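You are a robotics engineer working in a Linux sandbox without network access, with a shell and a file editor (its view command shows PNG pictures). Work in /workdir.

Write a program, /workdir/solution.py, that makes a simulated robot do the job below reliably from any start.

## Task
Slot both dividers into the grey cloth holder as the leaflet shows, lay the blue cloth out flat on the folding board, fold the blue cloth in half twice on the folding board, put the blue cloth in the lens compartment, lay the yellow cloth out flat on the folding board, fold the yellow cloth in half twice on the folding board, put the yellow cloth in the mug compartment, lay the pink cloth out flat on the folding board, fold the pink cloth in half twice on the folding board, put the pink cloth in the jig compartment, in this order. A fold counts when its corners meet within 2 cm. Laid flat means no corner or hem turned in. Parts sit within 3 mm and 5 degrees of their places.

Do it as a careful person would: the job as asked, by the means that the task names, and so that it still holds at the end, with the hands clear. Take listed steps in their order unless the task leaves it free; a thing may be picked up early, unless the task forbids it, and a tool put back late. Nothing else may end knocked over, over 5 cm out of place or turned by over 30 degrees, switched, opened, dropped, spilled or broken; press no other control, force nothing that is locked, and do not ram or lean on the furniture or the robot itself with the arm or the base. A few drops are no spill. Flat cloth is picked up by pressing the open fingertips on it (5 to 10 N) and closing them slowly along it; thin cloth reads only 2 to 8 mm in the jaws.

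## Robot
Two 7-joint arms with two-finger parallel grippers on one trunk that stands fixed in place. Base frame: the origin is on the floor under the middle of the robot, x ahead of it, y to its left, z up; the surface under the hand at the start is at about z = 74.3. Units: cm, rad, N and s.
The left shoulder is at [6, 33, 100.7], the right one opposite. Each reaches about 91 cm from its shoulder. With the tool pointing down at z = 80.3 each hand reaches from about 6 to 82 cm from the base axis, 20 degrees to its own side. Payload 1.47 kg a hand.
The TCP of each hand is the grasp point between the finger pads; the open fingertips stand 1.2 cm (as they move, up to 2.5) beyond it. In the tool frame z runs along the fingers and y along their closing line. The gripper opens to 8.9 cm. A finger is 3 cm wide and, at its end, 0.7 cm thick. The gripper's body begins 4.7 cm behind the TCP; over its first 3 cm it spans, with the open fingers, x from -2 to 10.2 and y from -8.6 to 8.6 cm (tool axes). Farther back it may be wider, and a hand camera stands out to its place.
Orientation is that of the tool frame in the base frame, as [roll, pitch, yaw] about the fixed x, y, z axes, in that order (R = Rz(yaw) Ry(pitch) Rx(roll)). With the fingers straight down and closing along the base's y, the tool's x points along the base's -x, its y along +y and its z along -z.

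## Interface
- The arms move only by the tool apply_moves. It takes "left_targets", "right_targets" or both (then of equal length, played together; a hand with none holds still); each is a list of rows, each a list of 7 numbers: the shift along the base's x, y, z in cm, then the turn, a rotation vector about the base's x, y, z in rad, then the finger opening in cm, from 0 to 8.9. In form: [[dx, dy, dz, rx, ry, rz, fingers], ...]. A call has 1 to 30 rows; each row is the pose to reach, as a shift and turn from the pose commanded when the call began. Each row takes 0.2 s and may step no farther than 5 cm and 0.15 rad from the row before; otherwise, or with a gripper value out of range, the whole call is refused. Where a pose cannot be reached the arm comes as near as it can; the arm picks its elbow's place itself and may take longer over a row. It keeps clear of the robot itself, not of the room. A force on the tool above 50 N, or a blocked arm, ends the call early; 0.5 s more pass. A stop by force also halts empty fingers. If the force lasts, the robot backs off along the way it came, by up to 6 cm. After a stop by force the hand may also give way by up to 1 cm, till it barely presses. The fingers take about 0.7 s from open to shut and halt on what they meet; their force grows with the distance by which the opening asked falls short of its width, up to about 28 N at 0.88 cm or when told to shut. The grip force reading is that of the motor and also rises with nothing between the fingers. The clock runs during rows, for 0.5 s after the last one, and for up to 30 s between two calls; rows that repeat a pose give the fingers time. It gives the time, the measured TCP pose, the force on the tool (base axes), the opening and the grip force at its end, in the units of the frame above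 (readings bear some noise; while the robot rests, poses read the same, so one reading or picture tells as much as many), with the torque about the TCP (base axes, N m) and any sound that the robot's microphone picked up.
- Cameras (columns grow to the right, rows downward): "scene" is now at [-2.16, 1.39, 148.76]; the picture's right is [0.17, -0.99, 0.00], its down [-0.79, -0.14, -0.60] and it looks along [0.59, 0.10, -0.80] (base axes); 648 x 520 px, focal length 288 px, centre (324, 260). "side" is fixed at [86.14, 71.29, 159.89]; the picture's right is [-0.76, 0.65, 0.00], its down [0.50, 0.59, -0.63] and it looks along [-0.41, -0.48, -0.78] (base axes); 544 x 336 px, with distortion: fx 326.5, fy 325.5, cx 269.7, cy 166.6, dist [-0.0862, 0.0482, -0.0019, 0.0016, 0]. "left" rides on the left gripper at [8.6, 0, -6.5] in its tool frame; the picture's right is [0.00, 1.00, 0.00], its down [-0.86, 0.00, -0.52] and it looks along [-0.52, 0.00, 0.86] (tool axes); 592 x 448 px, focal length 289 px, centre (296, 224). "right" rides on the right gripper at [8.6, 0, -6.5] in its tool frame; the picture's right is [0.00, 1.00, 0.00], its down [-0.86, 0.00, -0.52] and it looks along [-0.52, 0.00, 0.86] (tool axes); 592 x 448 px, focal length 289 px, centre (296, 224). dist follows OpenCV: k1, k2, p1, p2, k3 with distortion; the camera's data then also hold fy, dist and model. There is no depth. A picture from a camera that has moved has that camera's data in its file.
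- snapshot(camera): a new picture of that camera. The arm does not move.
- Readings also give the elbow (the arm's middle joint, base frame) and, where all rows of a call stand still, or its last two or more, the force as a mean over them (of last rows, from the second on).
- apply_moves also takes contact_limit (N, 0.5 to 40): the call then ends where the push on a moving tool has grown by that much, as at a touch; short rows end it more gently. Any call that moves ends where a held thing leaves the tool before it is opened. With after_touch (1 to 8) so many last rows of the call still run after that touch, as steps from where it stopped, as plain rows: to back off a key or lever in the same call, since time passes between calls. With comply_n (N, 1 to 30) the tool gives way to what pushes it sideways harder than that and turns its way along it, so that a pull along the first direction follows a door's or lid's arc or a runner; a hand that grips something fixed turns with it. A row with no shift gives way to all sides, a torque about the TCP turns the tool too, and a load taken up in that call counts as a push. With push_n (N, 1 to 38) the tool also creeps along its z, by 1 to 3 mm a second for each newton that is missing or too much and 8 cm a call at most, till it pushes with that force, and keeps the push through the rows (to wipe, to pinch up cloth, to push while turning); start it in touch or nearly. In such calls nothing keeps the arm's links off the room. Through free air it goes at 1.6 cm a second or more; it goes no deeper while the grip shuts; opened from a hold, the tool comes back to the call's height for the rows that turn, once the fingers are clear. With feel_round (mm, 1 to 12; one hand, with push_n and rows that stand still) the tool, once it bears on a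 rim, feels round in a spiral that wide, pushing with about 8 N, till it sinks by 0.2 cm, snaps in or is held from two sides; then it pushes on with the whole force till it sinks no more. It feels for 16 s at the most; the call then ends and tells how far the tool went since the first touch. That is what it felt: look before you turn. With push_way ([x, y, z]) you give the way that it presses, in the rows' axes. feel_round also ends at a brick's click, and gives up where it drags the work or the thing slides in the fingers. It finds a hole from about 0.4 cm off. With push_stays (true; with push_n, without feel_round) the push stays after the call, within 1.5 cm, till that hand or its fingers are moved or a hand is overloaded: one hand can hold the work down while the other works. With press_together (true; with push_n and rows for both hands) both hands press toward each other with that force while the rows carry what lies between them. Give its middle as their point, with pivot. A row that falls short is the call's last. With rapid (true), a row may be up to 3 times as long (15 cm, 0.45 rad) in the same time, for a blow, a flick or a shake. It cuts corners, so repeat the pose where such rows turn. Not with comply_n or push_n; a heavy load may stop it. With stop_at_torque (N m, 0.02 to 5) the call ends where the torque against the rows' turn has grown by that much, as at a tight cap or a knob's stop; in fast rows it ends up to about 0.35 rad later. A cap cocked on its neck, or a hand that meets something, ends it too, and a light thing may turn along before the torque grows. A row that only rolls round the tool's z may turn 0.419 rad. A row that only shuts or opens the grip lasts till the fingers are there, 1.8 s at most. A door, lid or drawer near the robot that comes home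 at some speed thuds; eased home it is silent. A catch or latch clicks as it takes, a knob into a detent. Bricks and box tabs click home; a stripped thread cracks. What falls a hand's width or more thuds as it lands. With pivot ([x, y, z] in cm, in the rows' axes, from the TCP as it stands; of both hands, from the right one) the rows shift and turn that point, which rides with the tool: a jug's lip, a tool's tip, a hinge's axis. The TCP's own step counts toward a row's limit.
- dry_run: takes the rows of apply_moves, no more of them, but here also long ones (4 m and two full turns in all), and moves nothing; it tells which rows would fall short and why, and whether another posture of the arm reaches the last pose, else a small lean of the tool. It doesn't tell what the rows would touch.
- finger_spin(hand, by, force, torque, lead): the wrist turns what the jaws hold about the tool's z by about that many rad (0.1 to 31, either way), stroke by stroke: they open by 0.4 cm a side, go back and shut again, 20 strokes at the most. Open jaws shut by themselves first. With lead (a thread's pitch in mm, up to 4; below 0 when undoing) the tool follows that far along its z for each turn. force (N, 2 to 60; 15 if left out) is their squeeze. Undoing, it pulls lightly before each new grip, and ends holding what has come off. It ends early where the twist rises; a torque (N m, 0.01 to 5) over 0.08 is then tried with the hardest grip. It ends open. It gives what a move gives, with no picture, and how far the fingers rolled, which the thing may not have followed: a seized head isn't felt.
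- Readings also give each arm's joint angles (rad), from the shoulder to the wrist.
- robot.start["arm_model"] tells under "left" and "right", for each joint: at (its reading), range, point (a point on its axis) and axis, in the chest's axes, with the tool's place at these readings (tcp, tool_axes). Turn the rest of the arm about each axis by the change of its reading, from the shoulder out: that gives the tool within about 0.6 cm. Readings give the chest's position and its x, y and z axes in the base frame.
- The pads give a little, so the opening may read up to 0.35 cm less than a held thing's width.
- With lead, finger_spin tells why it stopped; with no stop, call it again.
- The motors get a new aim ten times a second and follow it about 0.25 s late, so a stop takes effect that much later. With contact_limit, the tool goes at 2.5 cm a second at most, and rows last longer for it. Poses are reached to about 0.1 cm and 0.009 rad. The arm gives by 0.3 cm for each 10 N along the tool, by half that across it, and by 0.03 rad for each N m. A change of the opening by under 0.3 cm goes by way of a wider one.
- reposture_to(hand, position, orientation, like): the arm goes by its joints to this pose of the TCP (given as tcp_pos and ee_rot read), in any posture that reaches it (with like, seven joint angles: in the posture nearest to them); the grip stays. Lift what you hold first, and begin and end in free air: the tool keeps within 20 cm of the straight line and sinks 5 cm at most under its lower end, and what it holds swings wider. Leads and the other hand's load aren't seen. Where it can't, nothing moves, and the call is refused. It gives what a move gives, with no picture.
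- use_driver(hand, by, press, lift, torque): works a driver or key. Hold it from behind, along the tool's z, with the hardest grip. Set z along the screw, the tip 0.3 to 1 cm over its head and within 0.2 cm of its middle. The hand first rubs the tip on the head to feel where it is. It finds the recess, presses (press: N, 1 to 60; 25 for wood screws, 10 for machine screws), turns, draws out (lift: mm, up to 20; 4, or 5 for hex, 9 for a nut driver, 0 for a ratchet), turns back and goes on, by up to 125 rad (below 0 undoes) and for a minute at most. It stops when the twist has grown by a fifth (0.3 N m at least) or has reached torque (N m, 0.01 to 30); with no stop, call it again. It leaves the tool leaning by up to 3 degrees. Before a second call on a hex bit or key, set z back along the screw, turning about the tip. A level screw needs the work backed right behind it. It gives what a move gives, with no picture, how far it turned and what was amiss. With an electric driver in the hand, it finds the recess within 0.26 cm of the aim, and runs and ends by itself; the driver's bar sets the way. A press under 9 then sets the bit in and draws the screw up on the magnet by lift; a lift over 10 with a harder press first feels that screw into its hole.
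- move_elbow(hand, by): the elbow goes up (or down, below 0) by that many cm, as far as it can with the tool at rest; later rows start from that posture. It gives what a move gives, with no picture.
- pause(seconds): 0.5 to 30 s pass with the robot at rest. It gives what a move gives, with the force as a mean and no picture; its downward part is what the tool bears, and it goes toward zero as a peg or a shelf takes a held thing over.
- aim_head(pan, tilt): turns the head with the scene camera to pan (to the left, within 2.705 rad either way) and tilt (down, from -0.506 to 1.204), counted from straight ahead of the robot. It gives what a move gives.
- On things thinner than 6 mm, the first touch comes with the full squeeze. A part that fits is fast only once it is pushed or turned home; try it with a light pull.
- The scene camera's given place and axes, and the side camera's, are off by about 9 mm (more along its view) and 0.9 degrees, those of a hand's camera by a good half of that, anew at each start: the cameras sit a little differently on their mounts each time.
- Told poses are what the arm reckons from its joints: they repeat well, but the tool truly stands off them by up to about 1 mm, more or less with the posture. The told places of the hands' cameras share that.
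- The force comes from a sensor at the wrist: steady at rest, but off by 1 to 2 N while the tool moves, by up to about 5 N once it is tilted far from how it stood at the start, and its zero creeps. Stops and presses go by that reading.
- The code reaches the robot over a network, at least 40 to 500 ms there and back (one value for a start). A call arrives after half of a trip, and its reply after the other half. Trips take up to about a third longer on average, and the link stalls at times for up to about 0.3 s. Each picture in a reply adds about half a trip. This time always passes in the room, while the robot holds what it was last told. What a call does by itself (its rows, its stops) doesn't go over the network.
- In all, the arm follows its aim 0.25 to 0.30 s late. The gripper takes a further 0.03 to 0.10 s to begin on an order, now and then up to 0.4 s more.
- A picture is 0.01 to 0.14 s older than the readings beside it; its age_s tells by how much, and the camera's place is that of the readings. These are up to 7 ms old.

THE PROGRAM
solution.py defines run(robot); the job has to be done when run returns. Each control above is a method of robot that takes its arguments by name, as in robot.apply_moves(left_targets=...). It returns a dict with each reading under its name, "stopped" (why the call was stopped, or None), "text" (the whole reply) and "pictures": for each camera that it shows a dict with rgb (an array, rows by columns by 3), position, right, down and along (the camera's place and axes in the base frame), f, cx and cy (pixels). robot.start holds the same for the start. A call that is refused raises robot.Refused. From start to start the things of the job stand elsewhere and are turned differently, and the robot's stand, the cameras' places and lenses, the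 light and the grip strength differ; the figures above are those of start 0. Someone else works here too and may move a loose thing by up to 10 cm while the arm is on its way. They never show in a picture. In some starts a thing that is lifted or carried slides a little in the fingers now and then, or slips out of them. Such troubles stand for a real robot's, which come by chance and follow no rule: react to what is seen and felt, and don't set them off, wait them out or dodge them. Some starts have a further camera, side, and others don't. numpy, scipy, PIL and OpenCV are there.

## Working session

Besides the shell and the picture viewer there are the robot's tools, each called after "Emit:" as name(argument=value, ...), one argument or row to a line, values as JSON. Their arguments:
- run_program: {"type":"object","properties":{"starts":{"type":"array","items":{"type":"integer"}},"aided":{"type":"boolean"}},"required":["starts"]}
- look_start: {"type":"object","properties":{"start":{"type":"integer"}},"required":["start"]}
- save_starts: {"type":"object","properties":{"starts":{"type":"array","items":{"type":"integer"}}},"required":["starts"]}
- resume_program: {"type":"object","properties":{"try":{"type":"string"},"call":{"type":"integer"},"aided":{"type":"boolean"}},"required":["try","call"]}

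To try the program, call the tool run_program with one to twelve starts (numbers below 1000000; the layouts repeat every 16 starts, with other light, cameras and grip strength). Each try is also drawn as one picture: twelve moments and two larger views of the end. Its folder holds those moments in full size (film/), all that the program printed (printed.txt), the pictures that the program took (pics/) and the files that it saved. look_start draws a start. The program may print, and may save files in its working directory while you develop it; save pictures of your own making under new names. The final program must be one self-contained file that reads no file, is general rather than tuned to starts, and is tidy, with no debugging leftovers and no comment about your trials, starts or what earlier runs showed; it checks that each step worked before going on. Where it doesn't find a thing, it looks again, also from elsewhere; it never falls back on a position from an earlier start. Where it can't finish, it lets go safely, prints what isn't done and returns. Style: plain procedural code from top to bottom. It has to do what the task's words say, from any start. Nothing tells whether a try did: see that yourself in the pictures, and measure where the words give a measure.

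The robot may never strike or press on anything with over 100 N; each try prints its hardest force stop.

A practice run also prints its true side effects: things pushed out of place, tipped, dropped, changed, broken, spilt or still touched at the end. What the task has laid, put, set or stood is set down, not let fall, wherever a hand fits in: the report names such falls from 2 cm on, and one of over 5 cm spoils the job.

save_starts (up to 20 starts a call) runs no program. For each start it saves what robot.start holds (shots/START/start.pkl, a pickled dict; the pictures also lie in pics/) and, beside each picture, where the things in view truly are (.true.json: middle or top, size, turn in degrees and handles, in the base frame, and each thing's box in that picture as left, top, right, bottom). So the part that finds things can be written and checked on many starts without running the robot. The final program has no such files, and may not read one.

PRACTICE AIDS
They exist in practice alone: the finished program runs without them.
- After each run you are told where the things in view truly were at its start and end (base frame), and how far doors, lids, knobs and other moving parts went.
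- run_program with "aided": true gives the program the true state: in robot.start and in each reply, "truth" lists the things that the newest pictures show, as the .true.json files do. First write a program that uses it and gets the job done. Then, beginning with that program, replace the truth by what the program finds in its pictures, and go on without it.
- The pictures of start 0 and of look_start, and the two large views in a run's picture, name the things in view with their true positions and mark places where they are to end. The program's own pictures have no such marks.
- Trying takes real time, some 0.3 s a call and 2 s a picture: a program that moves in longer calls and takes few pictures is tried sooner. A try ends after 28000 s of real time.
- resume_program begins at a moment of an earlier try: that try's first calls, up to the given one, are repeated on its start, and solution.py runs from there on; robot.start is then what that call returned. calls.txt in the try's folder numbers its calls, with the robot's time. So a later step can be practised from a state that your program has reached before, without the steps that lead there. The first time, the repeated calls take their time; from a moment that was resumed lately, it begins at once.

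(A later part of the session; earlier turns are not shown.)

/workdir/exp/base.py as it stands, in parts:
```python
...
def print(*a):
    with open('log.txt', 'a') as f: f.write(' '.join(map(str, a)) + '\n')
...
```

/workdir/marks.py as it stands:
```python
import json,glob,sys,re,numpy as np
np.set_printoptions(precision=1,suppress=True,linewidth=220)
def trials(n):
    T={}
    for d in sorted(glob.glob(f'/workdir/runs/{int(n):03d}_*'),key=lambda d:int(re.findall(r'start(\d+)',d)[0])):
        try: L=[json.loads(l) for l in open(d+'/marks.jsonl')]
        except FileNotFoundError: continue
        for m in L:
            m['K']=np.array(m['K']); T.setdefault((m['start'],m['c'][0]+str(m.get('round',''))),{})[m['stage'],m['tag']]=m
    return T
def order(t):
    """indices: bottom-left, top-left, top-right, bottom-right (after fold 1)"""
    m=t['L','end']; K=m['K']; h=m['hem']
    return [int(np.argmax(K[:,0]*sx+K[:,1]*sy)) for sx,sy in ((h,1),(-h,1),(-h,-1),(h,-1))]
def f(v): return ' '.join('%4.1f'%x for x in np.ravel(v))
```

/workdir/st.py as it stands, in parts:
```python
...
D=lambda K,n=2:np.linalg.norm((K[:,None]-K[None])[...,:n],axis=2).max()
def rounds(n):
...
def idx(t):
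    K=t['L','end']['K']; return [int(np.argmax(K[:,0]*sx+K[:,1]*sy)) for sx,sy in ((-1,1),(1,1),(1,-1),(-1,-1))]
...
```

Emit:
run_program(
  starts=[208,209,210,212,213,214,215,217,219,221,222,223],
  aided=true,
)

```text
start 208: the program ran to its end; ended at 2343 s after 990 calls; force stops 0; side effects: none; picture: runs/054_start208/film.png
truly, at the start (base frame, cm): green divider middle [69.0, 13.5, 76.6], turned -90.0 degrees; orange divider middle [73.0, 13.5, 76.6], turned -90.0 degrees; blue cloth middle [42.8, 45.5, 75.4], its own corners [[47.9, 37.5, 75.8], [54.5, 53.0, 74.2], [35.3, 55.5, 74.1], [33.3, 38.0, 74.4]], 47% lying open; folding board top [50.0, 13.5, 74.3], turned 90.0 degrees; lens compartment top [43.9, -14.9, 74.4], turned 90.0 degrees; yellow cloth middle [54.8, 43.5, 75.5], its own corners [[49.5, 34.4, 74.1], [58.7, 34.6, 74.1], [60.0, 50.8, 74.1], [49.6, 49.2, 74.1]], 31% lying open; mug compartment top [43.9, -32.1, 74.4], turned 90.0 degrees; pink cloth middle [71.1, 47.4, 75.2], its own corners [[81.6, 38.5, 74.7], [78.9, 58.6, 74.1], [64.4, 56.0, 74.1], [61.1, 38.3, 74.1]], 51% lying open; jig compartment top [61.1, -14.9, 74.4], turned 90.0 degrees
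truly, at the end (base frame, cm): green divider middle [52.5, -23.5, 76.6], turned -90.0 degrees; orange divider middle [52.4, -23.4, 76.6], turned -180.0 degrees; blue cloth middle [49.0, 14.0, 74.6], its own corners [[62.0, 27.5, 74.8], [62.3, 2.1, 74.4], [37.1, 1.4, 74.7], [36.6, 25.5, 74.4]], 97% lying open; folding board top [50.0, 13.5, 74.3], turned 90.0 degrees; lens compartment top [43.9, -14.9, 74.4], turned 90.0 degrees; yellow cloth middle [54.8, 43.4, 75.4], its own corners [[50.7, 33.9, 74.1], [59.3, 34.2, 74.1], [60.0, 50.8, 74.1], [49.5, 49.2, 74.1]], 32% lying open; mug compartment top [43.9, -32.1, 74.4], turned 90.0 degrees; pink cloth middle [71.1, 47.4, 75.2], its own corners [[81.6, 38.5, 74.7], [78.9, 58.6, 74.1], [64.4, 56.0, 74.1], [61.1, 38.3, 74.1]], 51% lying open; jig compartment top [61.1, -14.9, 74.4], turned 90.0 degrees; leaflet middle [88.6, 15.2, 87.3], turned -96.0 degrees
Stopped, as time. Not done: lay out, fold and stow the blue cloth; lay out, fold and stow the yellow cloth; lay out, fold and stow the pink cloth

start 209: the program ran to its end; ended at 2311 s after 957 calls; force stops 0; side effects: none; picture: runs/054_start209/film.png
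truly, at the start (base frame, cm): green divider middle [69.0, -1.5, 76.6], turned -90.0 degrees; orange divider middle [77.2, 0.6, 76.2], turned -89.0 degrees; blue cloth middle [42.3, 26.5, 75.4], its own corners [[49.4, 18.2, 74.1], [53.6, 33.0, 77.0], [33.2, 36.2, 74.1], [31.7, 15.2, 74.2]], 53% lying open; folding board top [50.0, -1.5, 74.3], turned 90.0 degrees; lens compartment top [43.9, -29.9, 74.4], turned 90.0 degrees; yellow cloth middle [54.8, 28.5, 75.5], its own corners [[49.1, 19.6, 74.1], [58.7, 19.6, 74.1], [60.0, 35.8, 74.1], [49.7, 34.2, 74.1]], 31% lying open; mug compartment top [43.9, -47.1, 74.4], turned 90.0 degrees; pink cloth middle [73.5, 33.3, 74.1], its own corners [[85.0, 18.2, 74.1], [88.5, 43.9, 74.2], [62.5, 47.7, 74.1], [59.8, 22.5, 76.7]], 100% lying open; jig compartment top [61.1, -29.9, 74.4], turned 90.0 degrees
truly, at the end (base frame, cm): green divider middle [52.5, -38.5, 76.6], turned -90.0 degrees; orange divider middle [52.6, -38.5, 76.6], turned -180.0 degrees; blue cloth middle [43.1, -30.5, 74.9], its own corners [[38.0, -23.9, 75.7], [37.5, -24.1, 75.2], [37.7, -24.0, 74.9], [38.0, -24.3, 74.5]], 27% lying open; folding board top [50.0, -1.5, 74.3], turned 90.0 degrees; lens compartment top [43.9, -29.9, 74.4], turned 90.0 degrees; yellow cloth middle [44.3, -47.7, 75.0], its own corners [[50.4, -42.1, 74.7], [50.0, -42.2, 74.5], [50.0, -40.6, 74.6], [47.3, -43.7, 75.3]], 29% lying open; mug compartment top [43.9, -47.1, 74.4], turned 90.0 degrees; pink cloth middle [42.2, 6.3, 74.5], its own corners [[29.1, -0.3, 73.0], [29.9, -0.2, 74.0], [53.5, 0.0, 74.6], [54.9, 0.5, 74.4]], 50% lying open; jig compartment top [61.1, -29.9, 74.4], turned 90.0 degrees
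Stopped, as time. Not done: lay out, fold and stow the pink cloth

start 210: the program ran to its end; ended at 2311 s after 1112 calls; force stops 0; side effects: none; picture: runs/054_start210/film.png
truly, at the start (base frame, cm): green divider middle [59.0, -21.5, 76.6], turned -90.0 degrees; orange divider middle [63.0, -21.5, 76.6], turned -90.0 degrees; blue cloth middle [33.2, 11.3, 75.5], its own corners [[40.1, 2.6, 77.0], [45.5, 19.4, 74.2], [25.6, 20.7, 74.1], [27.1, 0.9, 74.3]], 44% lying open; folding board top [40.0, -21.5, 74.3], turned 90.0 degrees; lens compartment top [33.9, -49.9, 74.4], turned 90.0 degrees; yellow cloth middle [44.8, 8.5, 75.5], its own corners [[39.1, -0.5, 74.1], [48.6, -0.4, 74.1], [50.0, 15.8, 74.1], [39.6, 14.2, 74.1]], 31% lying open; mug compartment top [33.9, -67.1, 74.4], turned 90.0 degrees; pink cloth middle [63.1, 11.6, 74.2], its own corners [[75.2, -3.1, 74.1], [77.8, 22.6, 74.2], [51.7, 25.6, 74.1], [49.7, 0.0, 76.1]], 100% lying open; jig compartment top [51.1, -49.9, 74.4], turned 90.0 degrees; leaflet middle [75.1, -25.7, 87.3], turned -92.0 degrees
truly, at the end (base frame, cm): green divider middle [42.5, -58.5, 76.6], turned -90.0 degrees; orange divider middle [42.4, -58.5, 76.6], turned -180.0 degrees; blue cloth middle [41.4, -24.6, 76.0], its own corners [[39.2, -26.2, 77.7], [42.1, -19.7, 75.0], [33.1, -25.3, 74.4], [34.1, -21.9, 74.4]], 24% lying open; folding board top [40.0, -21.5, 74.3], turned 90.0 degrees; lens compartment top [33.9, -49.9, 74.4], turned 90.0 degrees; yellow cloth middle [44.8, 7.7, 75.4], its own corners [[43.2, -2.6, 74.1], [49.2, -0.4, 74.1], [50.0, 15.9, 74.1], [38.1, 11.3, 74.2]], 32% lying open; mug compartment top [33.9, -67.1, 74.4], turned 90.0 degrees; pink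 cloth middle [63.1, 11.6, 74.1], its own corners [[75.2, -3.1, 74.1], [77.8, 22.6, 74.2], [51.7, 25.6, 74.1], [50.0, 0.0, 76.2]], 100% lying open; jig compartment top [51.1, -49.9, 74.4], turned 90.0 degrees; leaflet middle [75.1, -25.7, 87.3], turned -92.0 degrees
Stopped, as time. Not done: lay out, fold and stow the blue cloth; lay out, fold and stow the yellow cloth; lay out, fold and stow the pink cloth

start 212: the program ran to its end; ended at 2373 s after 1126 calls; force stops 0; side effects: none; picture: runs/054_start212/film.png
truly, at the start (base frame, cm): green divider middle [64.0, -6.5, 76.6], turned -90.0 degrees; orange divider middle [67.9, -6.8, 76.6], turned -90.0 degrees; blue cloth middle [35.3, 20.9, 75.2], its own corners [[38.3, 11.7, 74.1], [44.9, 29.6, 76.2], [28.0, 30.6, 74.1], [25.9, 11.8, 74.3]], 50% lying open; folding board top [45.0, -6.5, 74.3], turned 90.0 degrees; lens compartment top [38.9, -34.9, 74.4], turned 90.0 degrees; yellow cloth middle [49.8, 23.5, 75.5], its own corners [[44.6, 14.4, 74.1], [53.7, 14.6, 74.1], [55.0, 30.8, 74.1], [44.6, 29.2, 74.1]], 31% lying open; mug compartment top [38.9, -52.1, 74.4], turned 90.0 degrees; pink cloth middle [69.0, 25.9, 74.1], its own corners [[83.0, 12.9, 74.1], [82.2, 38.8, 74.2], [55.9, 38.3, 74.1], [56.7, 12.6, 74.2]], 100% lying open; jig compartment top [56.1, -34.9, 74.4], turned 90.0 degrees
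truly, at the end (base frame, cm): green divider middle [47.5, -43.6, 76.6], turned -90.0 degrees; orange divider middle [47.4, -43.5, 76.6], turned -180.0 degrees; blue cloth middle [45.4, -4.0, 74.8], its own corners [[56.9, -15.3, 74.9], [56.0, 4.6, 74.4], [36.4, 10.0, 74.2], [34.1, -11.8, 74.8]], 84% lying open; folding board top [45.0, -6.5, 74.3], turned 90.0 degrees; lens compartment top [38.9, -34.9, 74.4], turned 90.0 degrees; yellow cloth middle [49.9, 23.5, 75.5], its own corners [[48.2, 14.1, 74.1], [53.9, 14.5, 74.1], [55.0, 30.8, 74.1], [44.6, 29.2, 74.1]], 31% lying open; mug compartment top [38.9, -52.1, 74.4], turned 90.0 degrees; pink cloth middle [69.0, 25.9, 74.1], its own corners [[83.0, 12.9, 74.1], [82.2, 38.8, 74.2], [55.9, 38.3, 74.1], [56.7, 12.6, 74.2]], 100% lying open; jig compartment top [56.1, -34.9, 74.4], turned 90.0 degrees; leaflet middle [82.6, -12.2, 87.3], turned -94.0 degrees
Stopped, as time. Not done: lay out, fold and stow the blue cloth; lay out, fold and stow the yellow cloth; lay out, fold and stow the pink cloth

start 213: the program ran to its end; ended at 1511 s after 683 calls; force stops 0; side effects: none; picture: runs/054_start213/film.png
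truly, at the start (base frame, cm): green divider middle [64.0, 3.5, 76.6], turned -90.0 degrees; orange divider middle [68.0, 3.5, 76.6], turned -90.0 degrees; blue cloth middle [35.7, 30.3, 75.4], its own corners [[42.7, 25.4, 74.1], [43.9, 39.5, 76.7], [27.9, 39.1, 74.1], [29.2, 20.8, 74.1]], 44% lying open; folding board top [45.0, 3.5, 74.3], turned 90.0 degrees; lens compartment top [38.9, -24.9, 74.4], turned 90.0 degrees; yellow cloth middle [49.8, 33.5, 75.5], its own corners [[44.1, 24.5, 74.1], [53.7, 24.6, 74.1], [55.0, 40.8, 74.1], [44.6, 39.2, 74.1]], 31% lying open; mug compartment top [38.9, -42.1, 74.4], turned 90.0 degrees; pink cloth middle [65.0, 32.4, 75.5], its own corners [[60.4, 24.2, 74.1], [67.0, 21.6, 74.2], [68.9, 42.7, 74.3], [59.6, 39.9, 74.1]], 32% lying open; jig compartment top [56.1, -24.9, 74.4], turned 90.0 degrees
truly, at the end (base frame, cm): green divider middle [47.5, -33.6, 76.6], turned -90.0 degrees; orange divider middle [47.5, -33.6, 76.6], turned 180.0 degrees; blue cloth middle [39.6, -25.1, 75.0], its own corners [[45.3, -18.7, 74.8], [46.0, -19.4, 74.8], [44.5, -19.3, 75.4], [45.6, -18.9, 74.8]], 26% lying open; folding board top [45.0, 3.5, 74.3], turned 90.0 degrees; lens compartment top [38.9, -24.9, 74.4], turned 90.0 degrees; yellow cloth middle [38.8, -42.3, 75.3], its own corners [[44.1, -36.3, 75.2], [43.6, -37.1, 74.9], [45.4, -37.3, 75.4], [44.9, -37.6, 75.3]], 25% lying open; mug compartment top [38.9, -42.1, 74.4], turned 90.0 degrees; pink cloth middle [56.9, -24.9, 75.4], its own corners [[51.5, -31.9, 74.7], [51.4, -31.0, 74.5], [52.1, -31.4, 75.0], [51.6, -31.2, 74.9]], 25% lying open; jig compartment top [56.1, -24.9, 74.4], turned 90.0 degrees

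start 214: the program ran to its end; ended at 2064 s after 889 calls; force stops 0; side effects: none; picture: runs/054_start214/film.png
truly, at the start (base frame, cm): green divider middle [69.0, 3.5, 76.6], turned -90.0 degrees; orange divider middle [73.0, 3.5, 76.6], turned -90.0 degrees; blue cloth middle [42.0, 37.3, 75.3], its own corners [[48.7, 29.5, 74.1], [53.2, 46.7, 74.4], [34.3, 47.0, 76.3], [33.0, 29.3, 74.4]], 50% lying open; folding board top [50.0, 3.5, 74.3], turned 90.0 degrees; lens compartment top [43.9, -24.9, 74.4], turned 90.0 degrees; yellow cloth middle [54.8, 33.5, 75.5], its own corners [[49.1, 24.5, 74.1], [58.7, 24.6, 74.1], [60.0, 40.8, 74.1], [49.6, 39.2, 74.1]], 31% lying open; mug compartment top [43.9, -42.1, 74.4], turned 90.0 degrees; pink cloth middle [73.8, 37.6, 75.2], its own corners [[82.4, 28.5, 74.1], [82.2, 48.0, 74.1], [66.2, 46.8, 74.1], [63.6, 29.1, 74.1]], 50% lying open; jig compartment top [61.1, -24.9, 74.4], turned 90.0 degrees
truly, at the end (base frame, cm): green divider middle [52.4, -33.6, 76.6], turned 90.0 degrees; orange divider middle [52.5, -33.5, 76.6], turned -180.0 degrees; blue cloth middle [43.5, -25.6, 75.0], its own corners [[49.7, -19.9, 75.1], [48.8, -19.0, 74.9], [48.4, -19.0, 75.5], [49.7, -19.1, 74.5]], 27% lying open; folding board top [50.0, 3.5, 74.3], turned 90.0 degrees; lens compartment top [43.9, -24.9, 74.4], turned 90.0 degrees; yellow cloth middle [43.3, -42.3, 74.9], its own corners [[37.8, -35.8, 75.5], [37.4, -36.2, 75.1], [37.8, -35.9, 74.7], [38.0, -35.3, 74.5]], 26% lying open; mug compartment top [43.9, -42.1, 74.4], turned 90.0 degrees; pink cloth middle [61.9, -24.9, 74.9], its own corners [[55.1, -31.1, 75.1], [56.4, -31.6, 74.8], [56.1, -30.6, 75.0], [56.1, -30.5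, 74.5]], 27% lying open; jig compartment top [61.1, -24.9, 74.4], turned 90.0 degrees

start 215: the program ran to its end; ended at 1358 s after 612 calls; force stops 0; side effects: none; picture: runs/054_start215/film.png
truly, at the start (base frame, cm): green divider middle [64.0, -1.5, 76.6], turned -90.0 degrees; orange divider middle [68.0, -1.5, 76.6], turned -90.0 degrees; blue cloth middle [37.6, 30.0, 75.6], its own corners [[44.1, 23.2, 76.3], [49.0, 38.5, 75.2], [30.2, 40.3, 75.3], [28.9, 19.4, 74.8]], 44% lying open; folding board top [45.0, -1.5, 74.3], turned 90.0 degrees; lens compartment top [38.9, -29.9, 74.4], turned 90.0 degrees; yellow cloth middle [49.8, 28.5, 75.5], its own corners [[44.1, 19.5, 74.1], [53.7, 19.6, 74.1], [55.0, 35.8, 74.1], [44.6, 34.2, 74.1]], 31% lying open; mug compartment top [38.9, -47.1, 74.4], turned 90.0 degrees; pink cloth middle [67.1, 31.9, 75.2], its own corners [[75.2, 23.7, 74.6], [74.8, 41.8, 74.1], [57.6, 40.5, 74.1], [57.9, 22.5, 74.1]], 47% lying open; jig compartment top [56.1, -29.9, 74.4], turned 90.0 degrees
truly, at the end (base frame, cm): green divider middle [47.6, -38.5, 76.6], turned -90.0 degrees; orange divider middle [47.6, -38.5, 76.6], turned -180.0 degrees; blue cloth middle [38.7, -30.9, 74.9], its own corners [[32.6, -24.1, 75.6], [32.3, -25.4, 74.9], [33.1, -25.2, 74.9], [33.1, -25.0, 74.5]], 27% lying open; folding board top [45.0, -1.5, 74.3], turned 90.0 degrees; lens compartment top [38.9, -29.9, 74.4], turned 90.0 degrees; yellow cloth middle [39.0, -48.0, 75.0], its own corners [[44.4, -41.7, 75.1], [45.1, -41.8, 74.5], [45.8, -42.3, 74.6], [44.3, -42.0, 74.9]], 27% lying open; mug compartment top [38.9, -47.1, 74.4], turned 90.0 degrees; pink cloth middle [57.2, -29.9, 74.9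], its own corners [[49.9, -35.1, 75.3], [51.3, -36.6, 75.2], [51.2, -35.0, 74.6], [51.6, -36.0, 75.1]], 29% lying open; jig compartment top [56.1, -29.9, 74.4], turned 90.0 degrees

start 217: the program ran to its end; ended at 2007 s after 817 calls; force stops 0; side effects: none; picture: runs/054_start217/film.png
truly, at the start (base frame, cm): green divider middle [64.0, 3.5, 76.6], turned -90.0 degrees; orange divider middle [68.0, 3.5, 76.6], turned -90.0 degrees; blue cloth middle [37.0, 34.0, 75.4], its own corners [[42.7, 26.3, 76.0], [48.2, 42.3, 74.6], [28.1, 43.3, 74.1], [29.0, 24.6, 74.4]], 47% lying open; folding board top [45.0, 3.5, 74.3], turned 90.0 degrees; lens compartment top [38.9, -24.9, 74.4], turned 90.0 degrees; yellow cloth middle [49.8, 33.5, 75.5], its own corners [[44.1, 24.5, 74.1], [53.7, 24.6, 74.1], [55.0, 40.8, 74.1], [44.6, 39.2, 74.1]], 31% lying open; mug compartment top [38.9, -42.1, 74.4], turned 90.0 degrees; pink cloth middle [64.9, 33.7, 75.3], its own corners [[73.5, 23.5, 74.1], [72.8, 44.4, 74.1], [57.1, 43.0, 74.1], [55.4, 26.9, 74.1]], 49% lying open; jig compartment top [56.1, -24.9, 74.4], turned 90.0 degrees; leaflet middle [80.6, -7.5, 87.3], turned -93.0 degrees
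truly, at the end (base frame, cm): green divider middle [47.5, -33.5, 76.6], turned -90.0 degrees; orange divider middle [47.5, -33.5, 76.6], turned -180.0 degrees; blue cloth middle [39.0, -25.5, 74.9], its own corners [[45.1, -19.4, 75.1], [45.6, -20.5, 75.1], [45.8, -20.4, 75.0], [44.0, -20.5, 74.5]], 27% lying open; folding board top [45.0, 3.5, 74.3], turned 90.0 degrees; lens compartment top [38.9, -24.9, 74.4], turned 90.0 degrees; yellow cloth middle [38.3, -42.3, 75.0], its own corners [[33.9, -34.9, 74.9], [33.4, -37.2, 75.5], [32.9, -36.0, 74.8], [33.0, -36.2, 74.5]], 27% lying open; mug compartment top [38.9, -42.1, 74.4], turned 90.0 degrees; pink cloth middle [57.2, -25.1, 74.9], its own corners [[50.0, -30.9, 75.2], [51.2, -31.2, 74.8], [52.1, -31.2, 74.8], [50.9, -30.7, 74.5]], 28% lying open; jig compartment top [56.1, -24.9, 74.4], turned 90.0 degrees

start 219: the program ran to its end; ended at 2319 s after 945 calls; force stops 0; side effects: none; picture: runs/054_start219/film.png
truly, at the start (base frame, cm): green divider middle [64.0, 3.5, 76.6], turned -90.0 degrees; orange divider middle [68.0, 3.5, 76.6], turned -90.0 degrees; blue cloth middle [36.4, 34.9, 75.3], its own corners [[41.1, 26.5, 74.4], [48.0, 43.2, 74.9], [29.7, 45.4, 76.1], [30.5, 22.5, 74.1]], 52% lying open; folding board top [45.0, 3.5, 74.3], turned 90.0 degrees; lens compartment top [38.9, -24.9, 74.4], turned 90.0 degrees; yellow cloth middle [49.8, 33.5, 75.5], its own corners [[44.3, 24.4, 74.1], [53.7, 24.6, 74.1], [55.0, 40.8, 74.1], [44.6, 39.2, 74.1]], 31% lying open; mug compartment top [38.9, -42.1, 74.4], turned 90.0 degrees; pink cloth middle [66.9, 37.7, 75.2], its own corners [[75.6, 28.6, 74.1], [74.6, 48.1, 74.1], [59.5, 46.9, 74.1], [56.8,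 28.6, 74.1]], 50% lying open; jig compartment top [56.1, -24.9, 74.4], turned 90.0 degrees
truly, at the end (base frame, cm): green divider middle [47.5, -33.5, 76.6], turned -90.0 degrees; orange divider middle [47.5, -33.5, 76.6], turned -180.0 degrees; blue cloth middle [39.7, -26.1, 74.9], its own corners [[45.4, -20.7, 74.7], [45.6, -20.0, 74.9], [45.4, -19.7, 75.3], [45.8, -19.5, 75.0]], 28% lying open; folding board top [45.0, 3.5, 74.3], turned 90.0 degrees; lens compartment top [38.9, -24.9, 74.4], turned 90.0 degrees; yellow cloth middle [39.1, -43.0, 75.0], its own corners [[45.0, -36.3, 75.0], [45.7, -37.2, 74.8], [44.9, -36.9, 74.7], [43.9, -37.8, 75.2]], 26% lying open; mug compartment top [38.9, -42.1, 74.4], turned 90.0 degrees; pink cloth middle [44.9, 3.8, 74.7], its own corners [[34.5, 18.1, 74.4], [30.1, -4.7, 75.5], [54.1, -10.5, 74.4], [59.1, 11.8, 74.9]], 92% lying open; jig compartment top [56.1, -24.9, 74.4], turned 90.0 degrees; leaflet middle [83.2, 7.7, 87.3], turned -88.0 degrees
Stopped, as time. Not done: lay out, fold and stow the pink cloth

start 221: the program ran to its end; ended at 2178 s after 898 calls; force stops 0; side effects: none; picture: runs/054_start221/film.png
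truly, at the start (base frame, cm): green divider middle [59.0, -31.5, 76.6], turned -90.0 degrees; orange divider middle [63.0, -31.5, 76.6], turned -90.0 degrees; blue cloth middle [34.0, 3.1, 75.6], its own corners [[41.7, -4.7, 76.8], [45.8, 12.1, 74.1], [25.0, 10.7, 75.1], [26.9, -10.1, 74.3]], 52% lying open; folding board top [40.0, -31.5, 74.3], turned 90.0 degrees; lens compartment top [33.9, -59.9, 74.4], turned 90.0 degrees; yellow cloth middle [44.8, -1.5, 75.5], its own corners [[39.0, -10.5, 74.1], [48.7, -10.4, 74.1], [50.0, 5.8, 74.1], [39.6, 4.1, 74.1]], 31% lying open; mug compartment top [33.9, -77.1, 74.4], turned 90.0 degrees; pink cloth middle [60.9, 2.3, 75.3], its own corners [[67.2, -5.5, 75.4], [72.4, 10.6, 74.1], [51.2, 9.8, 74.4], [50.9, -7.6, 74.1]], 48% lying open; jig compartment top [51.1, -59.9, 74.4], turned 90.0 degrees; leaflet middle [79.0, -22.8, 87.3], turned -83.0 degrees
truly, at the end (base frame, cm): green divider middle [42.4, -68.6, 76.6], turned -90.0 degrees; orange divider middle [42.4, -68.5, 76.7], turned -180.0 degrees; blue cloth middle [33.6, -60.1, 75.2], its own corners [[40.1, -55.5, 74.7], [40.5, -55.5, 75.2], [39.6, -55.3, 75.5], [39.6, -55.1, 74.5]], 26% lying open; folding board top [40.0, -31.5, 74.3], turned 90.0 degrees; lens compartment top [33.9, -59.9, 74.4], turned 90.0 degrees; yellow cloth middle [33.1, -77.4, 75.0], its own corners [[28.0, -71.1, 75.4], [27.2, -71.4, 74.8], [26.9, -71.4, 74.6], [27.0, -71.6, 74.5]], 28% lying open; mug compartment top [33.9, -77.1, 74.4], turned 90.0 degrees; pink cloth middle [51.8, -60.1, 74.9], its own corners [[45.4, -65.0, 75.9], [46.6, -66.1, 75.5], [45.9, -66.5, 74.8], [46.0, -66.9, 74.5]], 28% lying open; jig compartment top [51.1, -59.9, 74.4], turned 90.0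 degrees

start 222: the program ran to its end; ended at 1794 s after 869 calls; force stops 0; side effects: none; picture: runs/054_start222/film.png
truly, at the start (base frame, cm): green divider middle [69.0, 8.5, 76.6], turned -90.0 degrees; orange divider middle [73.0, 8.5, 76.6], turned -90.0 degrees; blue cloth middle [44.8, 41.0, 75.8], its own corners [[53.0, 32.9, 74.2], [53.5, 50.0, 76.5], [38.2, 51.1, 74.1], [38.3, 29.9, 74.1]], 46% lying open; folding board top [50.0, 8.5, 74.3], turned 90.0 degrees; lens compartment top [43.9, -19.9, 74.4], turned 90.0 degrees; yellow cloth middle [54.8, 38.5, 75.5], its own corners [[49.7, 29.3, 74.1], [58.7, 29.6, 74.1], [60.0, 45.8, 74.1], [49.6, 44.2, 74.1]], 31% lying open; mug compartment top [43.9, -37.1, 74.4], turned 90.0 degrees; pink cloth middle [73.5, 41.4, 74.1], its own corners [[89.7, 31.5, 74.1], [83.7, 56.7, 74.2], [58.4, 50.8, 75.1], [63.9, 26.1, 74.2]], 100% lying open; jig compartment top [61.1, -19.9, 74.4], turned 90.0 degrees; leaflet middle [87.1, 5.7, 87.3], turned -95.0 degrees
truly, at the end (base frame, cm): green divider middle [52.5, -28.5, 76.6], turned -90.0 degrees; orange divider middle [52.4, -28.4, 76.6], turned -180.0 degrees; blue cloth middle [43.7, -20.7, 75.0], its own corners [[37.4, -14.3, 75.9], [36.9, -15.5, 75.0], [37.9, -15.4, 75.0], [38.3, -14.5, 75.1]], 26% lying open; folding board top [50.0, 8.5, 74.3], turned 90.0 degrees; lens compartment top [43.9, -19.9, 74.4], turned 90.0 degrees; yellow cloth middle [44.0, -37.9, 75.0], its own corners [[37.6, -31.3, 75.0], [37.3, -32.8, 74.7], [38.3, -32.4, 74.6], [38.5, -31.6, 74.6]], 27% lying open; mug compartment top [43.9, -37.1, 74.4], turned 90.0 degrees; pink cloth middle [61.2, -20.4, 75.2], its own corners [[57.1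, -27.1, 75.3], [57.9, -25.5, 76.0], [55.7, -27.0, 76.0], [56.1, -26.4, 75.0]], 27% lying open; jig compartment top [61.1, -19.9, 74.4], turned 90.0 degrees

start 223: the program ran to its end; ended at 1631 s after 740 calls; force stops 0; side effects: none; picture: runs/054_start223/film.png
truly, at the start (base frame, cm): green divider middle [74.0, 2.9, 76.6], turned -90.0 degrees; orange divider middle [78.0, 3.5, 76.6], turned -90.0 degrees; blue cloth middle [50.0, 34.2, 76.0], its own corners [[56.5, 25.9, 74.1], [60.2, 42.3, 75.9], [43.1, 44.4, 76.2], [41.4, 22.9, 74.1]], 49% lying open; folding board top [55.0, 3.5, 74.3], turned 90.0 degrees; lens compartment top [48.9, -24.9, 74.4], turned 90.0 degrees; yellow cloth middle [59.8, 33.5, 75.5], its own corners [[54.3, 24.4, 74.1], [63.7, 24.6, 74.1], [65.0, 40.8, 74.1], [54.6, 39.2, 74.1]], 31% lying open; mug compartment top [48.9, -42.1, 74.4], turned 90.0 degrees; pink cloth middle [75.5, 34.7, 75.2], its own corners [[86.0, 25.6, 74.7], [84.2, 45.4, 74.1], [66.3, 43.2, 74.1], [67.4, 24.5, 74.1]], 51% lying open; jig compartment top [66.1, -24.9, 74.4], turned 90.0 degrees
truly, at the end (base frame, cm): green divider middle [57.5, -33.5, 76.6], turned -90.0 degrees; orange divider middle [57.5, -33.5, 76.6], turned -180.0 degrees; blue cloth middle [48.5, -25.8, 74.9], its own corners [[42.3, -19.5, 75.2], [41.9, -20.7, 74.8], [42.2, -20.3, 74.7], [42.7, -19.6, 74.6]], 28% lying open; folding board top [55.0, 3.5, 74.3], turned 90.0 degrees; lens compartment top [48.9, -24.9, 74.4], turned 90.0 degrees; yellow cloth middle [48.2, -42.8, 74.9], its own corners [[43.0, -35.7, 75.7], [42.6, -36.1, 75.2], [43.1, -36.4, 74.8], [43.0, -36.2, 74.5]], 27% lying open; mug compartment top [48.9, -42.1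, 74.4], turned 90.0 degrees; pink cloth middle [67.4, -25.1, 74.8], its own corners [[61.3, -31.8, 74.7], [61.2, -31.0, 74.5], [61.7, -31.2, 75.5], [61.3, -31.1, 75.3]], 27% lying open; jig compartment top [66.1, -24.9, 74.4], turned 90.0 degrees
```

```bash
cd /workdir && cat u.py st.py && python3 u.py 54
```

```text
from st import *
# u.py N : story of each round
for name,L,t in rounds(sys.argv[1]):
    s=name+' '
    i=idx(t) if ('L','end') in t else None
    for m in L:
        g,st=m['tag'],m['stage']; o=min(99,int(100*m['open'])); K=m['K']
        if re.match('fetch|pull$|turn|spread|unfold|wipe',g): s+=g[0]+'%d'%o
        elif g=='peel': s+=' P%d'%o
        elif g=='hooked': s+='[%.2f %.2f]'%(m['V']['roll'],min(h[3] for h in m['hands'].values()))
        elif g=='end' and st=='L': s+=' flat%d'%o
        elif g=='end' and st=='F1': K=K[i]; s+=' F1 %.1f %.1f'%(D(K[:2]),D(K[2:]))
        elif g=='end': s+=' %s %.1f'%(st,D(K))+(' (%.1f)'%D(K,3) if st=='S' else '')
    print(s,'@%d'%L[-1]['t'],*[L[-1]['V'].get(k) for k in sys.argv[2:]])
from marks import *
D=lambda K,n=2:np.linalg.norm((K[:,None]-K[None])[...,:n],axis=2).max()
def rounds(n):
    for d in sorted(glob.glob(f'/workdir/runs/{int(n):03d}_*'),key=lambda d:int(d.split('start')[-1])):
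        try: A=[json.loads(l) for l in open(d+'/marks.jsonl')]
        except FileNotFoundError: continue
        for m in A: m['K']=np.array(m['K'])
        for c in ('blue','yellow','pink'):
            for r in range(20):
                L=[m for m in A if m['c']==c and m['round']==r]
                if L: yield '%3d%s%d'%(L[0]['start'],c[0],r),L,{(m['stage'],m['tag']):m for m in L}
def idx(t):
    K=t['L','end']['K']; return [int(np.argmax(K[:,0]*sx+K[:,1]*sy)) for sx,sy in ((-1,1),(1,1),(1,-1),(-1,-1))]
if __name__=='__main__':
  for name,L,t in rounds(sys.argv[1]):
    acts=''.join(m['tag'][0]+('%d'%min(99,100*m['open']) if len(sys.argv)>2 else '') for m in L if m['stage']=='L' and re.match('fetch|pull$|turn|spread|unfold|wipe|comb|over',m['tag']))
    s=name+' %-6s'%acts
    if ('L','end') in t: s+=' %.2f'%t['L','end']['open']; i=idx(t)
    if ('F1','end') in t:
        K=t['F1','end']['K'][i]; s+=' F1 %s |%s z%.1f'%(f((K[1]-K[0])[:2]),f((K[2]-K[3])[:2]),K[:,2].max())
    elif ('F1','servo') in t: V=t['F1','servo']['V']; s+=' abort %s %s'%(f(V['seen_left']),f(V['seen_right']))
    if ('F2','end') in t:
        K=t['F2','end']['K'][i]; s+=' F2 %s z%.1f D %.1f'%(f((K[3]-K[0])[:2]),K[:,2].max(),D(K))
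    if ('S','end') in t: K=t['S','end']['K']; s+=' S %.1f (%.1f)'%(D(K),D(K,3))
    print(s,'@%d'%L[-1]['t'],*[L[-1]['V'].get(k) for k in sys.argv[3:]])
208b0 f47t59s82 flat99 F1 0.4 0.6 F2 12.8 P30[0.14 0.68][0.14 0.25] P39[0.14 0.75][0.14 0.93][0.14 0.72] @743
208b1 t65s68t56s59t68t70s72t69t70s71t72t72s73p69t72s70t70t71s73t70t71s71p69s66t71s72t93s94 @2331
209b0 f53t92s93 flat99 F1 0.6 0.8 F2 1.1 S 0.5 (1.3) @656
209y0 f28t55s59t72s76 flat99 F1 0.9 0.2 F2 1.7 S 2.7 (2.7)u28 P26[0.14 0.23] P40[0.14 0.44][0.04 0.08] @1389
209y1 t47s46t55s56t89s88 flat97 F1 2.9 0.4 F2 3.6 S 4.1 (4.2) @2016
209p0 f99t94s93 flat99 F1 1.4 1.0 @2275
210b0 f44t62s70 flat99 F1 1.3 1.9 P49[0.10 0.25] @434
210b1 s72 flat99 F1 1.1 0.2 F2 0.8 @919
210b2 p28p27s36t32s31t41s45s50 P52[0.10 0.68][0.14 0.68][0.14 0.32]t32s33t28s33t50t52s52t51s53t95s95 flat96 F1 1.5 1.4 F2 1.2 S 2.7 (2.7)u24 @2284
212b0 f50s82t97s97 flat99 F1 0.6 1.1 F2 2.9 P27[0.14 0.81][0.14 0.68][0.14 0.92] P49[0.04 0.75][0.14 0.20] @775
212b1 s76 flat97 F1 0.9 0.6 F2 2.6 P28[0.14 0.20] P45[0.14 0.75][0.14 0.16] @1101
212b2 t56s56s57t60t60s59 P57[0.04 0.96][0.14 0.23]s32t39s40t40s41t42s42 P39[0.14 0.64][0.14 0.85][0.14 0.75]t44s44t44s47t61s63 @2364
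213b0 f44s88 flat99 F1 0.4 1.0 F2 1.6 S 1.5 (1.6) @521
213y0 f30t64s70t96s96 flat97 F1 1.7 0.9 F2 1.2 S 1.8 (1.9) @1011
213p0 f32t73t75t74p75s83 flat99 F1 0.4 1.4 F2 1.3 S 0.9 (0.9) @1508
214b0 f50s82 flat99 F1 1.1 0.2 F2 1.0 S 1.6 (1.6) @782
214y0 f31t71s74 flat99 F1 0.3 0.6 F2 0.8 S 1.1 (1.2) @1171
214p0 f52t85s85t99s99t99s99 flat99 @1650
214p1 s99t96 flat99 F1 0.0 0.9 F2 1.4 S 1.4 (1.4) @2061
215b0 f44t87s87 flat99 F1 0.8 1.0 F2 0.9 S 1.3 (1.5) @519
215y0 f32s62t99s99 flat99 F1 1.4 0.7 F2 1.3 S 1.5 (1.6) @979
215p0 f49t92s93 flat99 F1 1.0 0.8 F2 1.7 S 2.1 (2.1) @1356
217b0 f47s80 flat99 F1 0.9 0.4 F2 2.4 P30[0.14 0.21] P45[0.14 0.21] @670
217b1 s53t73s73 flat98 F1 1.2 1.3 F2 1.7 S 1.8 (1.9) @1175
217y0 f32t56s57 flat99 F1 0.6 0.9 F2 1.4 S 2.4 (2.4) @1582
217p0 f51t86s87 flat99 F1 1.0 1.0 F2 1.4 S 2.1 (2.2) @2003
219b0 f52s98 flat99 F1 0.9 0.4 F2 1.1 S 1.3 (1.3) @571
219y0 f32s59t91s92 flat99 F1 0.8 0.4 F2 1.3 S 1.9 (1.9) @1079
219p0 f52t85s85 flat98 F1 0.1 1.2 F2 2.0 P27[0.14 0.33] P50[0.04 0.23] @1551
219p1 s76 flat99 F1 0.9 0.1 F2 2.6 P28[0.14 0.92][0.14 0.92][0.14 0.68] P45[0.10 0.29] @2003
219p2 s33t46s47t82 @2268
221b0 f52t76s76t88s88 flat99 F1 0.6 0.5 F2 1.4 S 1.0 (1.2) @816
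221y0 f32t51s53t67t71t75p80s91 flat96 @1328
221y1  flat97 F1 0.7 0.5 F2 1.4 S 1.1 (1.4) @1717
221p0 f49t88s88 flat99 F1 0.8 0.7 F2 1.2 S 2.0 (2.4) @2174
222b0 f46t83s83 flat99 F1 1.0 0.9 F2 1.5 S 1.7 (1.7) @504
222y0 f33s56t78s79t89s90 flat98 F1 0.9 1.1 F2 1.6 S 1.7 (1.7) @1003
222p0 f99t91s92 flat99 @1221
222p1  flat99 F1 1.4 0.5 F2 3.1 P27[0.14 0.36] P42[0.14 0.73][0.14 0.21] @1495
222p2 s68t96 flat98 F1 1.1 1.7 F2 1.7 S 2.7 (2.7) @1791
223b0 f49s85t78t78s79t87s89 flat97 F1 0.4 0.9 F2 0.9 S 1.4 (1.4) @756
223y0 f33f36s63 flat99 F1 0.5 0.9 F2 0.7 S 0.7 (1.3) @1113
223p0 f54t90s92 flat99 @1348
223p1  flat99 F1 0.4 1.8 F2 0.9 S 0.8 (1.1) @1628
```

```bash
cd /workdir && cat > d30.py <<'EOF'
from st import *
# offsets of the layers' corners (bottom to top) in the folded cloth's frame: u to the open end, v to the hems
rows={}
for n in sys.argv[1].split(','):
  for name,L,t in rounds(n):
    if ('F2','end') not in t or ('L','end') not in t: continue
    i=idx(t); r=t['F2','ready']['K'][i]; sg=1
    if r[0,0]<r[3,0]: i=i[::-1]; sg=-1
    off=lambda K,u,v:((K[i]-K[i][0])[1:,:2]@np.array([u,v]).T).ravel()
    K=t['F1','end']['K'][i]; o={'F1':np.r_[(K[1]-K[0])[[1,0]]*[sg,1],(K[2]-K[3])[[1,0]]*[-sg,1]]}
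    K=r; o['R']=np.r_[(K[1]-K[0])[:2]*[1,-sg],(K[2]-K[3])[:2]*[-1,-sg]]
    o['F2h']=off(t['F2','held']['K'],(1,0),(0,-sg)); o['F2o']=off(t['F2','out']['K'],(1,0),(0,-sg))
    o['F2']=off(t['F2','end']['K'],(1,0),(0,-sg))
    if ('S','end') in t:
        o['Sr']=off(t['S','ready']['K'],(0,-sg),(-1,0)); o['Sp']=off(t['S','pinched']['K'],(0,-sg),(-1,0))
        h=np.array(t['S','held']['hands']['right'][:2]); h2=np.array(t['S','out']['hands']['right'][:2]); v=np.round((h2-h)/np.linalg.norm(h2-h)); u=sg*np.array([-v[1],v[0]])
        for k in ('held','pinned','out','end'): o['S'+k]=off(t['S',k]['K'],u,v)
    g=lambda a:'|'.join('%4.1f%5.1f'%tuple(p) for p in a.reshape(-1,2))
    print(name,'%+d'%sg,*['%s %s '%(k,g(o[k])) for k in sys.argv[2].split(',') if k in o],'D %.1f'%D(t['F2','end']['K']),'%.1f'%D(t['S','end']['K']) if 'Send' in o else '','m',t['F2','ready']['V']['misses'],t['S','ready']['V']['misses'] if 'Send' in o else '')
    if D(t['F2','end']['K'])<1.9:
        for k in o: rows.setdefault(k,[]).append(o[k])
for k in rows: print('%8s'%k,len(rows[k]),g(np.mean(rows[k],0)),'  sd',g(np.std(rows[k],0)))
EOF
python3 d30.py 54 R,F2,Sr,Send
```

```text
208b0 -1 R -1.4  0.3| 0.8 -0.4  F2 -0.7 -0.3|-4.0 -0.7|-12.7  1.2  D 12.8  m 1 
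209b0 +1 R -0.5  0.3| 0.5 -0.3  F2  0.0  0.1| 0.4  0.0|-0.4  0.7  Sr  0.1  0.2| 0.4  0.2|-0.4  1.0  Send  0.3  0.3| 0.5  0.2| 0.0  0.4  D 1.1 0.5 m 2 0
209y0 -1 R  0.6 -0.7| 0.1 -0.1  F2 -0.1 -0.2| 0.6 -1.6|-0.2 -0.1  Sr  0.1  0.9| 0.8 -0.4|-0.1  1.0  Send -0.4 -0.9| 0.2 -2.7|-0.7 -0.9  D 1.7 2.7 m 0 0
209y1 -1 R  2.3 -1.1|-0.2  0.2  F2  0.5  0.2|-2.2 -1.7| 0.8  0.3  Sr  0.6  0.3|-2.4 -1.6| 1.1  0.5  Send  0.4  0.1|-2.7 -1.5| 0.0  1.6  D 3.6 4.1 m 0 0
210b1 -1 R  0.5  0.4|-0.2 -0.1  F2  0.4 -0.1| 0.5  0.1| 0.6 -0.5  D 0.8  m 2 
210b2 +1 R -1.0 -0.8|-1.0 -0.9  F2 -0.6 -1.0|-0.4 -0.7|-0.3  0.2  Sr -0.7 -0.5|-0.6 -0.2|-0.5  0.8  Send -0.4 -0.8| 0.1 -0.2| 0.2  1.8  D 1.2 2.7 m 0 1
212b0 +1 R -0.3 -0.3| 0.1 -1.5  F2 -0.2 -0.4| 1.8 -2.3| 0.8 -0.5  D 2.9  m 2 
212b1 -1 R  0.7 -0.4| 0.5 -0.1  F2  0.2 -0.2| 1.5 -1.9|-0.6 -0.4  D 2.6  m 0 
213b0 -1 R  0.0 -0.4| 0.6  0.9  F2 -0.6  1.0| 0.7  0.2|-0.8  0.7  Sr -0.4  1.0| 0.5  0.3|-0.9  0.9  Send -0.3  0.2| 0.4 -0.5|-1.1 -0.4  D 1.6 1.5 m 0 0
213y0 -1 R  1.0 -0.9| 0.5 -0.6  F2 -0.4 -0.7| 0.8 -0.6| 0.3 -0.9  Sr -0.3 -0.7| 1.0 -0.5| 0.5 -0.8  Send -0.5 -0.8| 1.3 -1.0| 0.8 -1.3  D 1.2 1.8 m 0 0
213p0 +1 R  0.4  0.1|-1.1  0.5  F2  0.8 -0.1| 0.4 -0.5| 0.7 -1.1  Sr  0.7  0.0| 0.3 -0.5| 0.6 -1.0  Send  0.9 -0.1| 0.2 -0.2| 0.4 -0.7  D 1.3 0.9 m 0 0
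214b0 -1 R  0.0  0.0| 0.3  0.1  F2  0.1  0.1|-0.5  0.3|-0.9  0.2  Sr  0.1  0.1|-0.5  0.3|-0.9  0.5  Send  0.0 -0.8|-0.9  0.1|-1.3  0.1  D 1.0 1.6 m 1 0
214y0 +1 R -0.3  0.3|-0.1 -0.2  F2 -0.1  0.2| 0.5 -0.2|-0.1  0.4  Sr  0.0  0.3| 0.5  0.1| 0.0  0.8  Send  0.2 -0.6| 0.6 -0.9| 0.2 -0.5  D 0.8 1.1 m 1 0
214p1 +1 R -0.1 -0.0|-0.8 -0.6  F2  0.1  0.1| 1.2 -0.7| 0.7  0.1  Sr  0.3  0.5| 1.4 -0.2| 1.0  0.7  Send  0.1  0.0| 1.1 -0.3| 0.6  1.0  D 1.4 1.4 m 0 0
215b0 +1 R -0.8  0.1|-0.3 -0.8  F2 -0.1 -0.2| 0.8 -0.4| 0.6  0.2  Sr -0.1  0.0| 0.8 -0.2| 0.6  0.7  Send  0.0 -0.2| 0.8 -0.4| 0.5  0.9  D 0.9 1.3 m 0 0
215y0 -1 R  0.7 -0.3|-0.6 -0.4  F2  0.6 -0.4|-0.7 -0.3|-0.6 -0.4  Sr  0.7 -0.1|-0.7  0.2|-0.5  0.2  Send  0.7 -0.5|-0.8 -0.2|-0.7  0.1  D 1.3 1.5 m 1 0
215p0 +1 R -0.9  0.4| 0.6 -0.7  F2 -1.0  0.4| 0.7  0.0|-0.4  0.8  Sr -0.9  0.4| 0.8  0.0|-0.4  1.0  Send -1.0  0.4| 0.6  0.3|-0.9  1.7  D 1.7 2.1 m 1 0
217b0 +1 R -1.0  0.3| 0.8 -0.0  F2 -1.1  0.3| 1.3  0.1|-0.5  0.7  D 2.4  m 1 
217b1 -1 R  1.2 -0.2|-1.1  0.6  F2  1.5  0.3| 1.6  0.5| 1.3  1.0  Sr  1.3  0.5| 1.3  0.7| 1.2  1.3  Send  1.8  0.1| 1.6  0.0| 1.1  1.1  D 1.7 1.8 m 0 0
217y0 +1 R -0.1  0.7|-0.9 -0.3  F2  0.1  0.7|-0.4 -0.6|-0.3  0.8  Sr  0.1  0.7|-0.5 -0.4|-0.4  0.9  Send  0.1  0.2|-0.4 -1.0|-0.9  1.3  D 1.4 2.4 m 0 0
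217p0 +1 R -0.2 -1.0|-0.7 -0.1  F2  0.4 -1.3| 0.7 -0.4| 0.7 -0.1  Sr  0.5 -0.9| 0.8 -0.1| 0.7  0.7  Send  0.5 -1.2| 0.5 -0.3| 0.2  0.9  D 1.4 2.1 m 0 0
219b0 -1 R  0.4 -0.3| 0.5  0.0  F2 -0.7 -0.4| 0.2  0.0| 0.1  0.4  Sr -0.5 -0.4| 0.3 -0.1| 0.3  0.4  Send -0.4 -1.2|-0.2 -0.5|-0.4 -0.2  D 1.1 1.3 m 0 0
219y0 -1 R  0.5 -0.5| 0.1 -0.4  F2 -0.8  0.2|-1.2 -0.6|-0.1  0.1  Sr -0.8  0.1|-1.9 -0.7|-0.5  0.6  Send -0.8  0.3|-1.8 -0.6|-0.7  0.9  D 1.3 1.9 m 0 0
219p0 +1 R  0.0 -0.0|-0.1 -1.0  F2 -0.2 -0.1| 1.1 -1.1|-0.2  0.4  D 2.0  m 0 
219p1 -1 R  0.7  0.0| 0.2  0.1  F2 -0.4  0.5| 1.8 -0.8| 0.3 -0.4  D 2.6  m 0 
221b0 -1 R  0.0 -0.1|-0.0 -0.2  F2 -0.1  0.0| 0.9 -0.5|-0.5 -0.2  Sr -0.1  0.3| 1.0 -0.2|-0.1  0.0  Send  0.5 -0.4| 0.9 -0.4| 0.0 -0.2  D 1.4 1.0 m 1 0
221y1 +1 R -0.4  0.8|-0.4 -0.5  F2 -0.3  0.8|-0.6  0.6|-1.1  0.9  Sr -0.2  0.8|-0.6  0.6|-1.4  1.1  Send  0.1  0.2|-0.2  0.2|-1.0  0.5  D 1.4 1.1 m 2 0
221p0 +1 R -0.6  0.5| 0.6 -0.2  F2 -0.5  0.4|-0.6 -0.2|-1.2  0.1  Sr -0.4  0.5|-0.7  0.0|-1.7  0.8  Send -0.4  0.1|-0.8 -0.6|-1.9  0.6  D 1.2 2.0 m 1 0
222b0 +1 R -0.1 -0.9|-0.5 -0.5  F2  0.4 -1.0| 1.4 -0.4| 1.0  0.3  Sr  0.3 -1.0| 1.3 -0.5| 1.2  0.1  Send  0.4 -0.9| 1.4 -1.0| 0.9  0.2  D 1.5 1.7 m 0 0
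222y0 +1 R -0.8 -0.5|-0.7 -0.9  F2  0.0 -0.8| 1.2 -1.0| 0.9  0.2  Sr  0.0 -0.8| 1.2 -1.1| 1.1  0.1  Send  0.2 -0.8| 1.2 -1.2| 0.9  0.3  D 1.6 1.7 m 0 0
222p1 +1 R -0.3  1.4|-0.2  0.2  F2 -0.7  2.2|-3.0  0.6|-0.5  1.0  D 3.1  m 0 
222p2 +1 R  0.7 -0.8|-1.2 -1.0  F2  0.1 -0.7|-0.8 -1.2| 0.0  0.3  Sr  0.0 -0.7|-1.0 -1.2| 0.3  0.4  Send  0.7 -1.0|-0.9 -1.8| 0.6  0.4  D 1.7 2.7 m 0 0
223b0 +1 R -0.2 -0.4|-0.7 -0.3  F2  0.2 -0.5| 0.5 -0.7| 0.4 -0.2  Sr  0.3 -0.5| 0.6 -0.7| 0.6  0.0  Send  0.5 -0.7| 0.8 -1.1| 0.4  0.1  D 0.9 1.4 m 0 0
223y0 +1 R -0.4  0.3|-0.5  0.1  F2 -0.1  0.3| 0.6  0.2| 0.3  0.5  Sr -0.1  0.3| 0.6  0.4| 0.2  1.0  Send -0.1 -0.2| 0.4  0.1| 0.0  0.5  D 0.7 0.7 m 0 0
223p1 +1 R -0.4  0.1|-1.4  1.0  F2  0.5 -0.2|-0.1  0.0| 0.2 -0.8  Sr  0.6  0.0| 0.0  0.4| 0.2 -0.3  Send  0.8 -0.1| 0.1 -0.1| 0.2 -0.5  D 0.9 0.8 m 0 0
      F1 27 -0.2 -0.1|-0.9 -0.3   sd  0.5  0.5| 0.4  0.4
       R 27 -0.0 -0.1|-0.3 -0.2   sd  0.6  0.5| 0.6  0.5
     F2h 27 -0.1 -0.1|-1.2 -0.3|-2.0 -0.1   sd  0.5  0.5| 1.0  0.4| 1.4  0.6
     F2o 27 -0.0 -0.1| 0.2 -0.3|-0.1  0.1   sd  0.5  0.5| 0.9  0.5| 0.8  0.5
      F2 27 -0.0 -0.1| 0.3 -0.3| 0.0  0.1   sd  0.5  0.6| 0.7  0.5| 0.6  0.5
      Sr 26  0.0  0.0| 0.3 -0.1| 0.0  0.5   sd  0.5  0.6| 0.8  0.5| 0.8  0.6
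      Sp 26  0.2  0.0| 0.5 -0.0| 0.2  0.4   sd  0.5  0.4| 0.8  0.3| 0.8  0.6
   Sheld 26  0.2 -0.1| 0.5 -0.1| 0.2 -0.0   sd  0.6  0.2| 0.8  0.2| 0.8  0.4
 Spinned 26  0.2 -0.2| 0.4 -0.4| 0.1 -0.2   sd  0.6  0.4| 0.8  0.5| 0.7  0.6
    Sout 26  0.1 -0.4| 0.3 -0.5|-0.1  0.2   sd  0.6  0.5| 0.8  0.7| 0.8  0.9
    Send 26  0.1 -0.4| 0.3 -0.5|-0.1  0.3   sd  0.6  0.5| 0.8  0.7| 0.8  0.8
```

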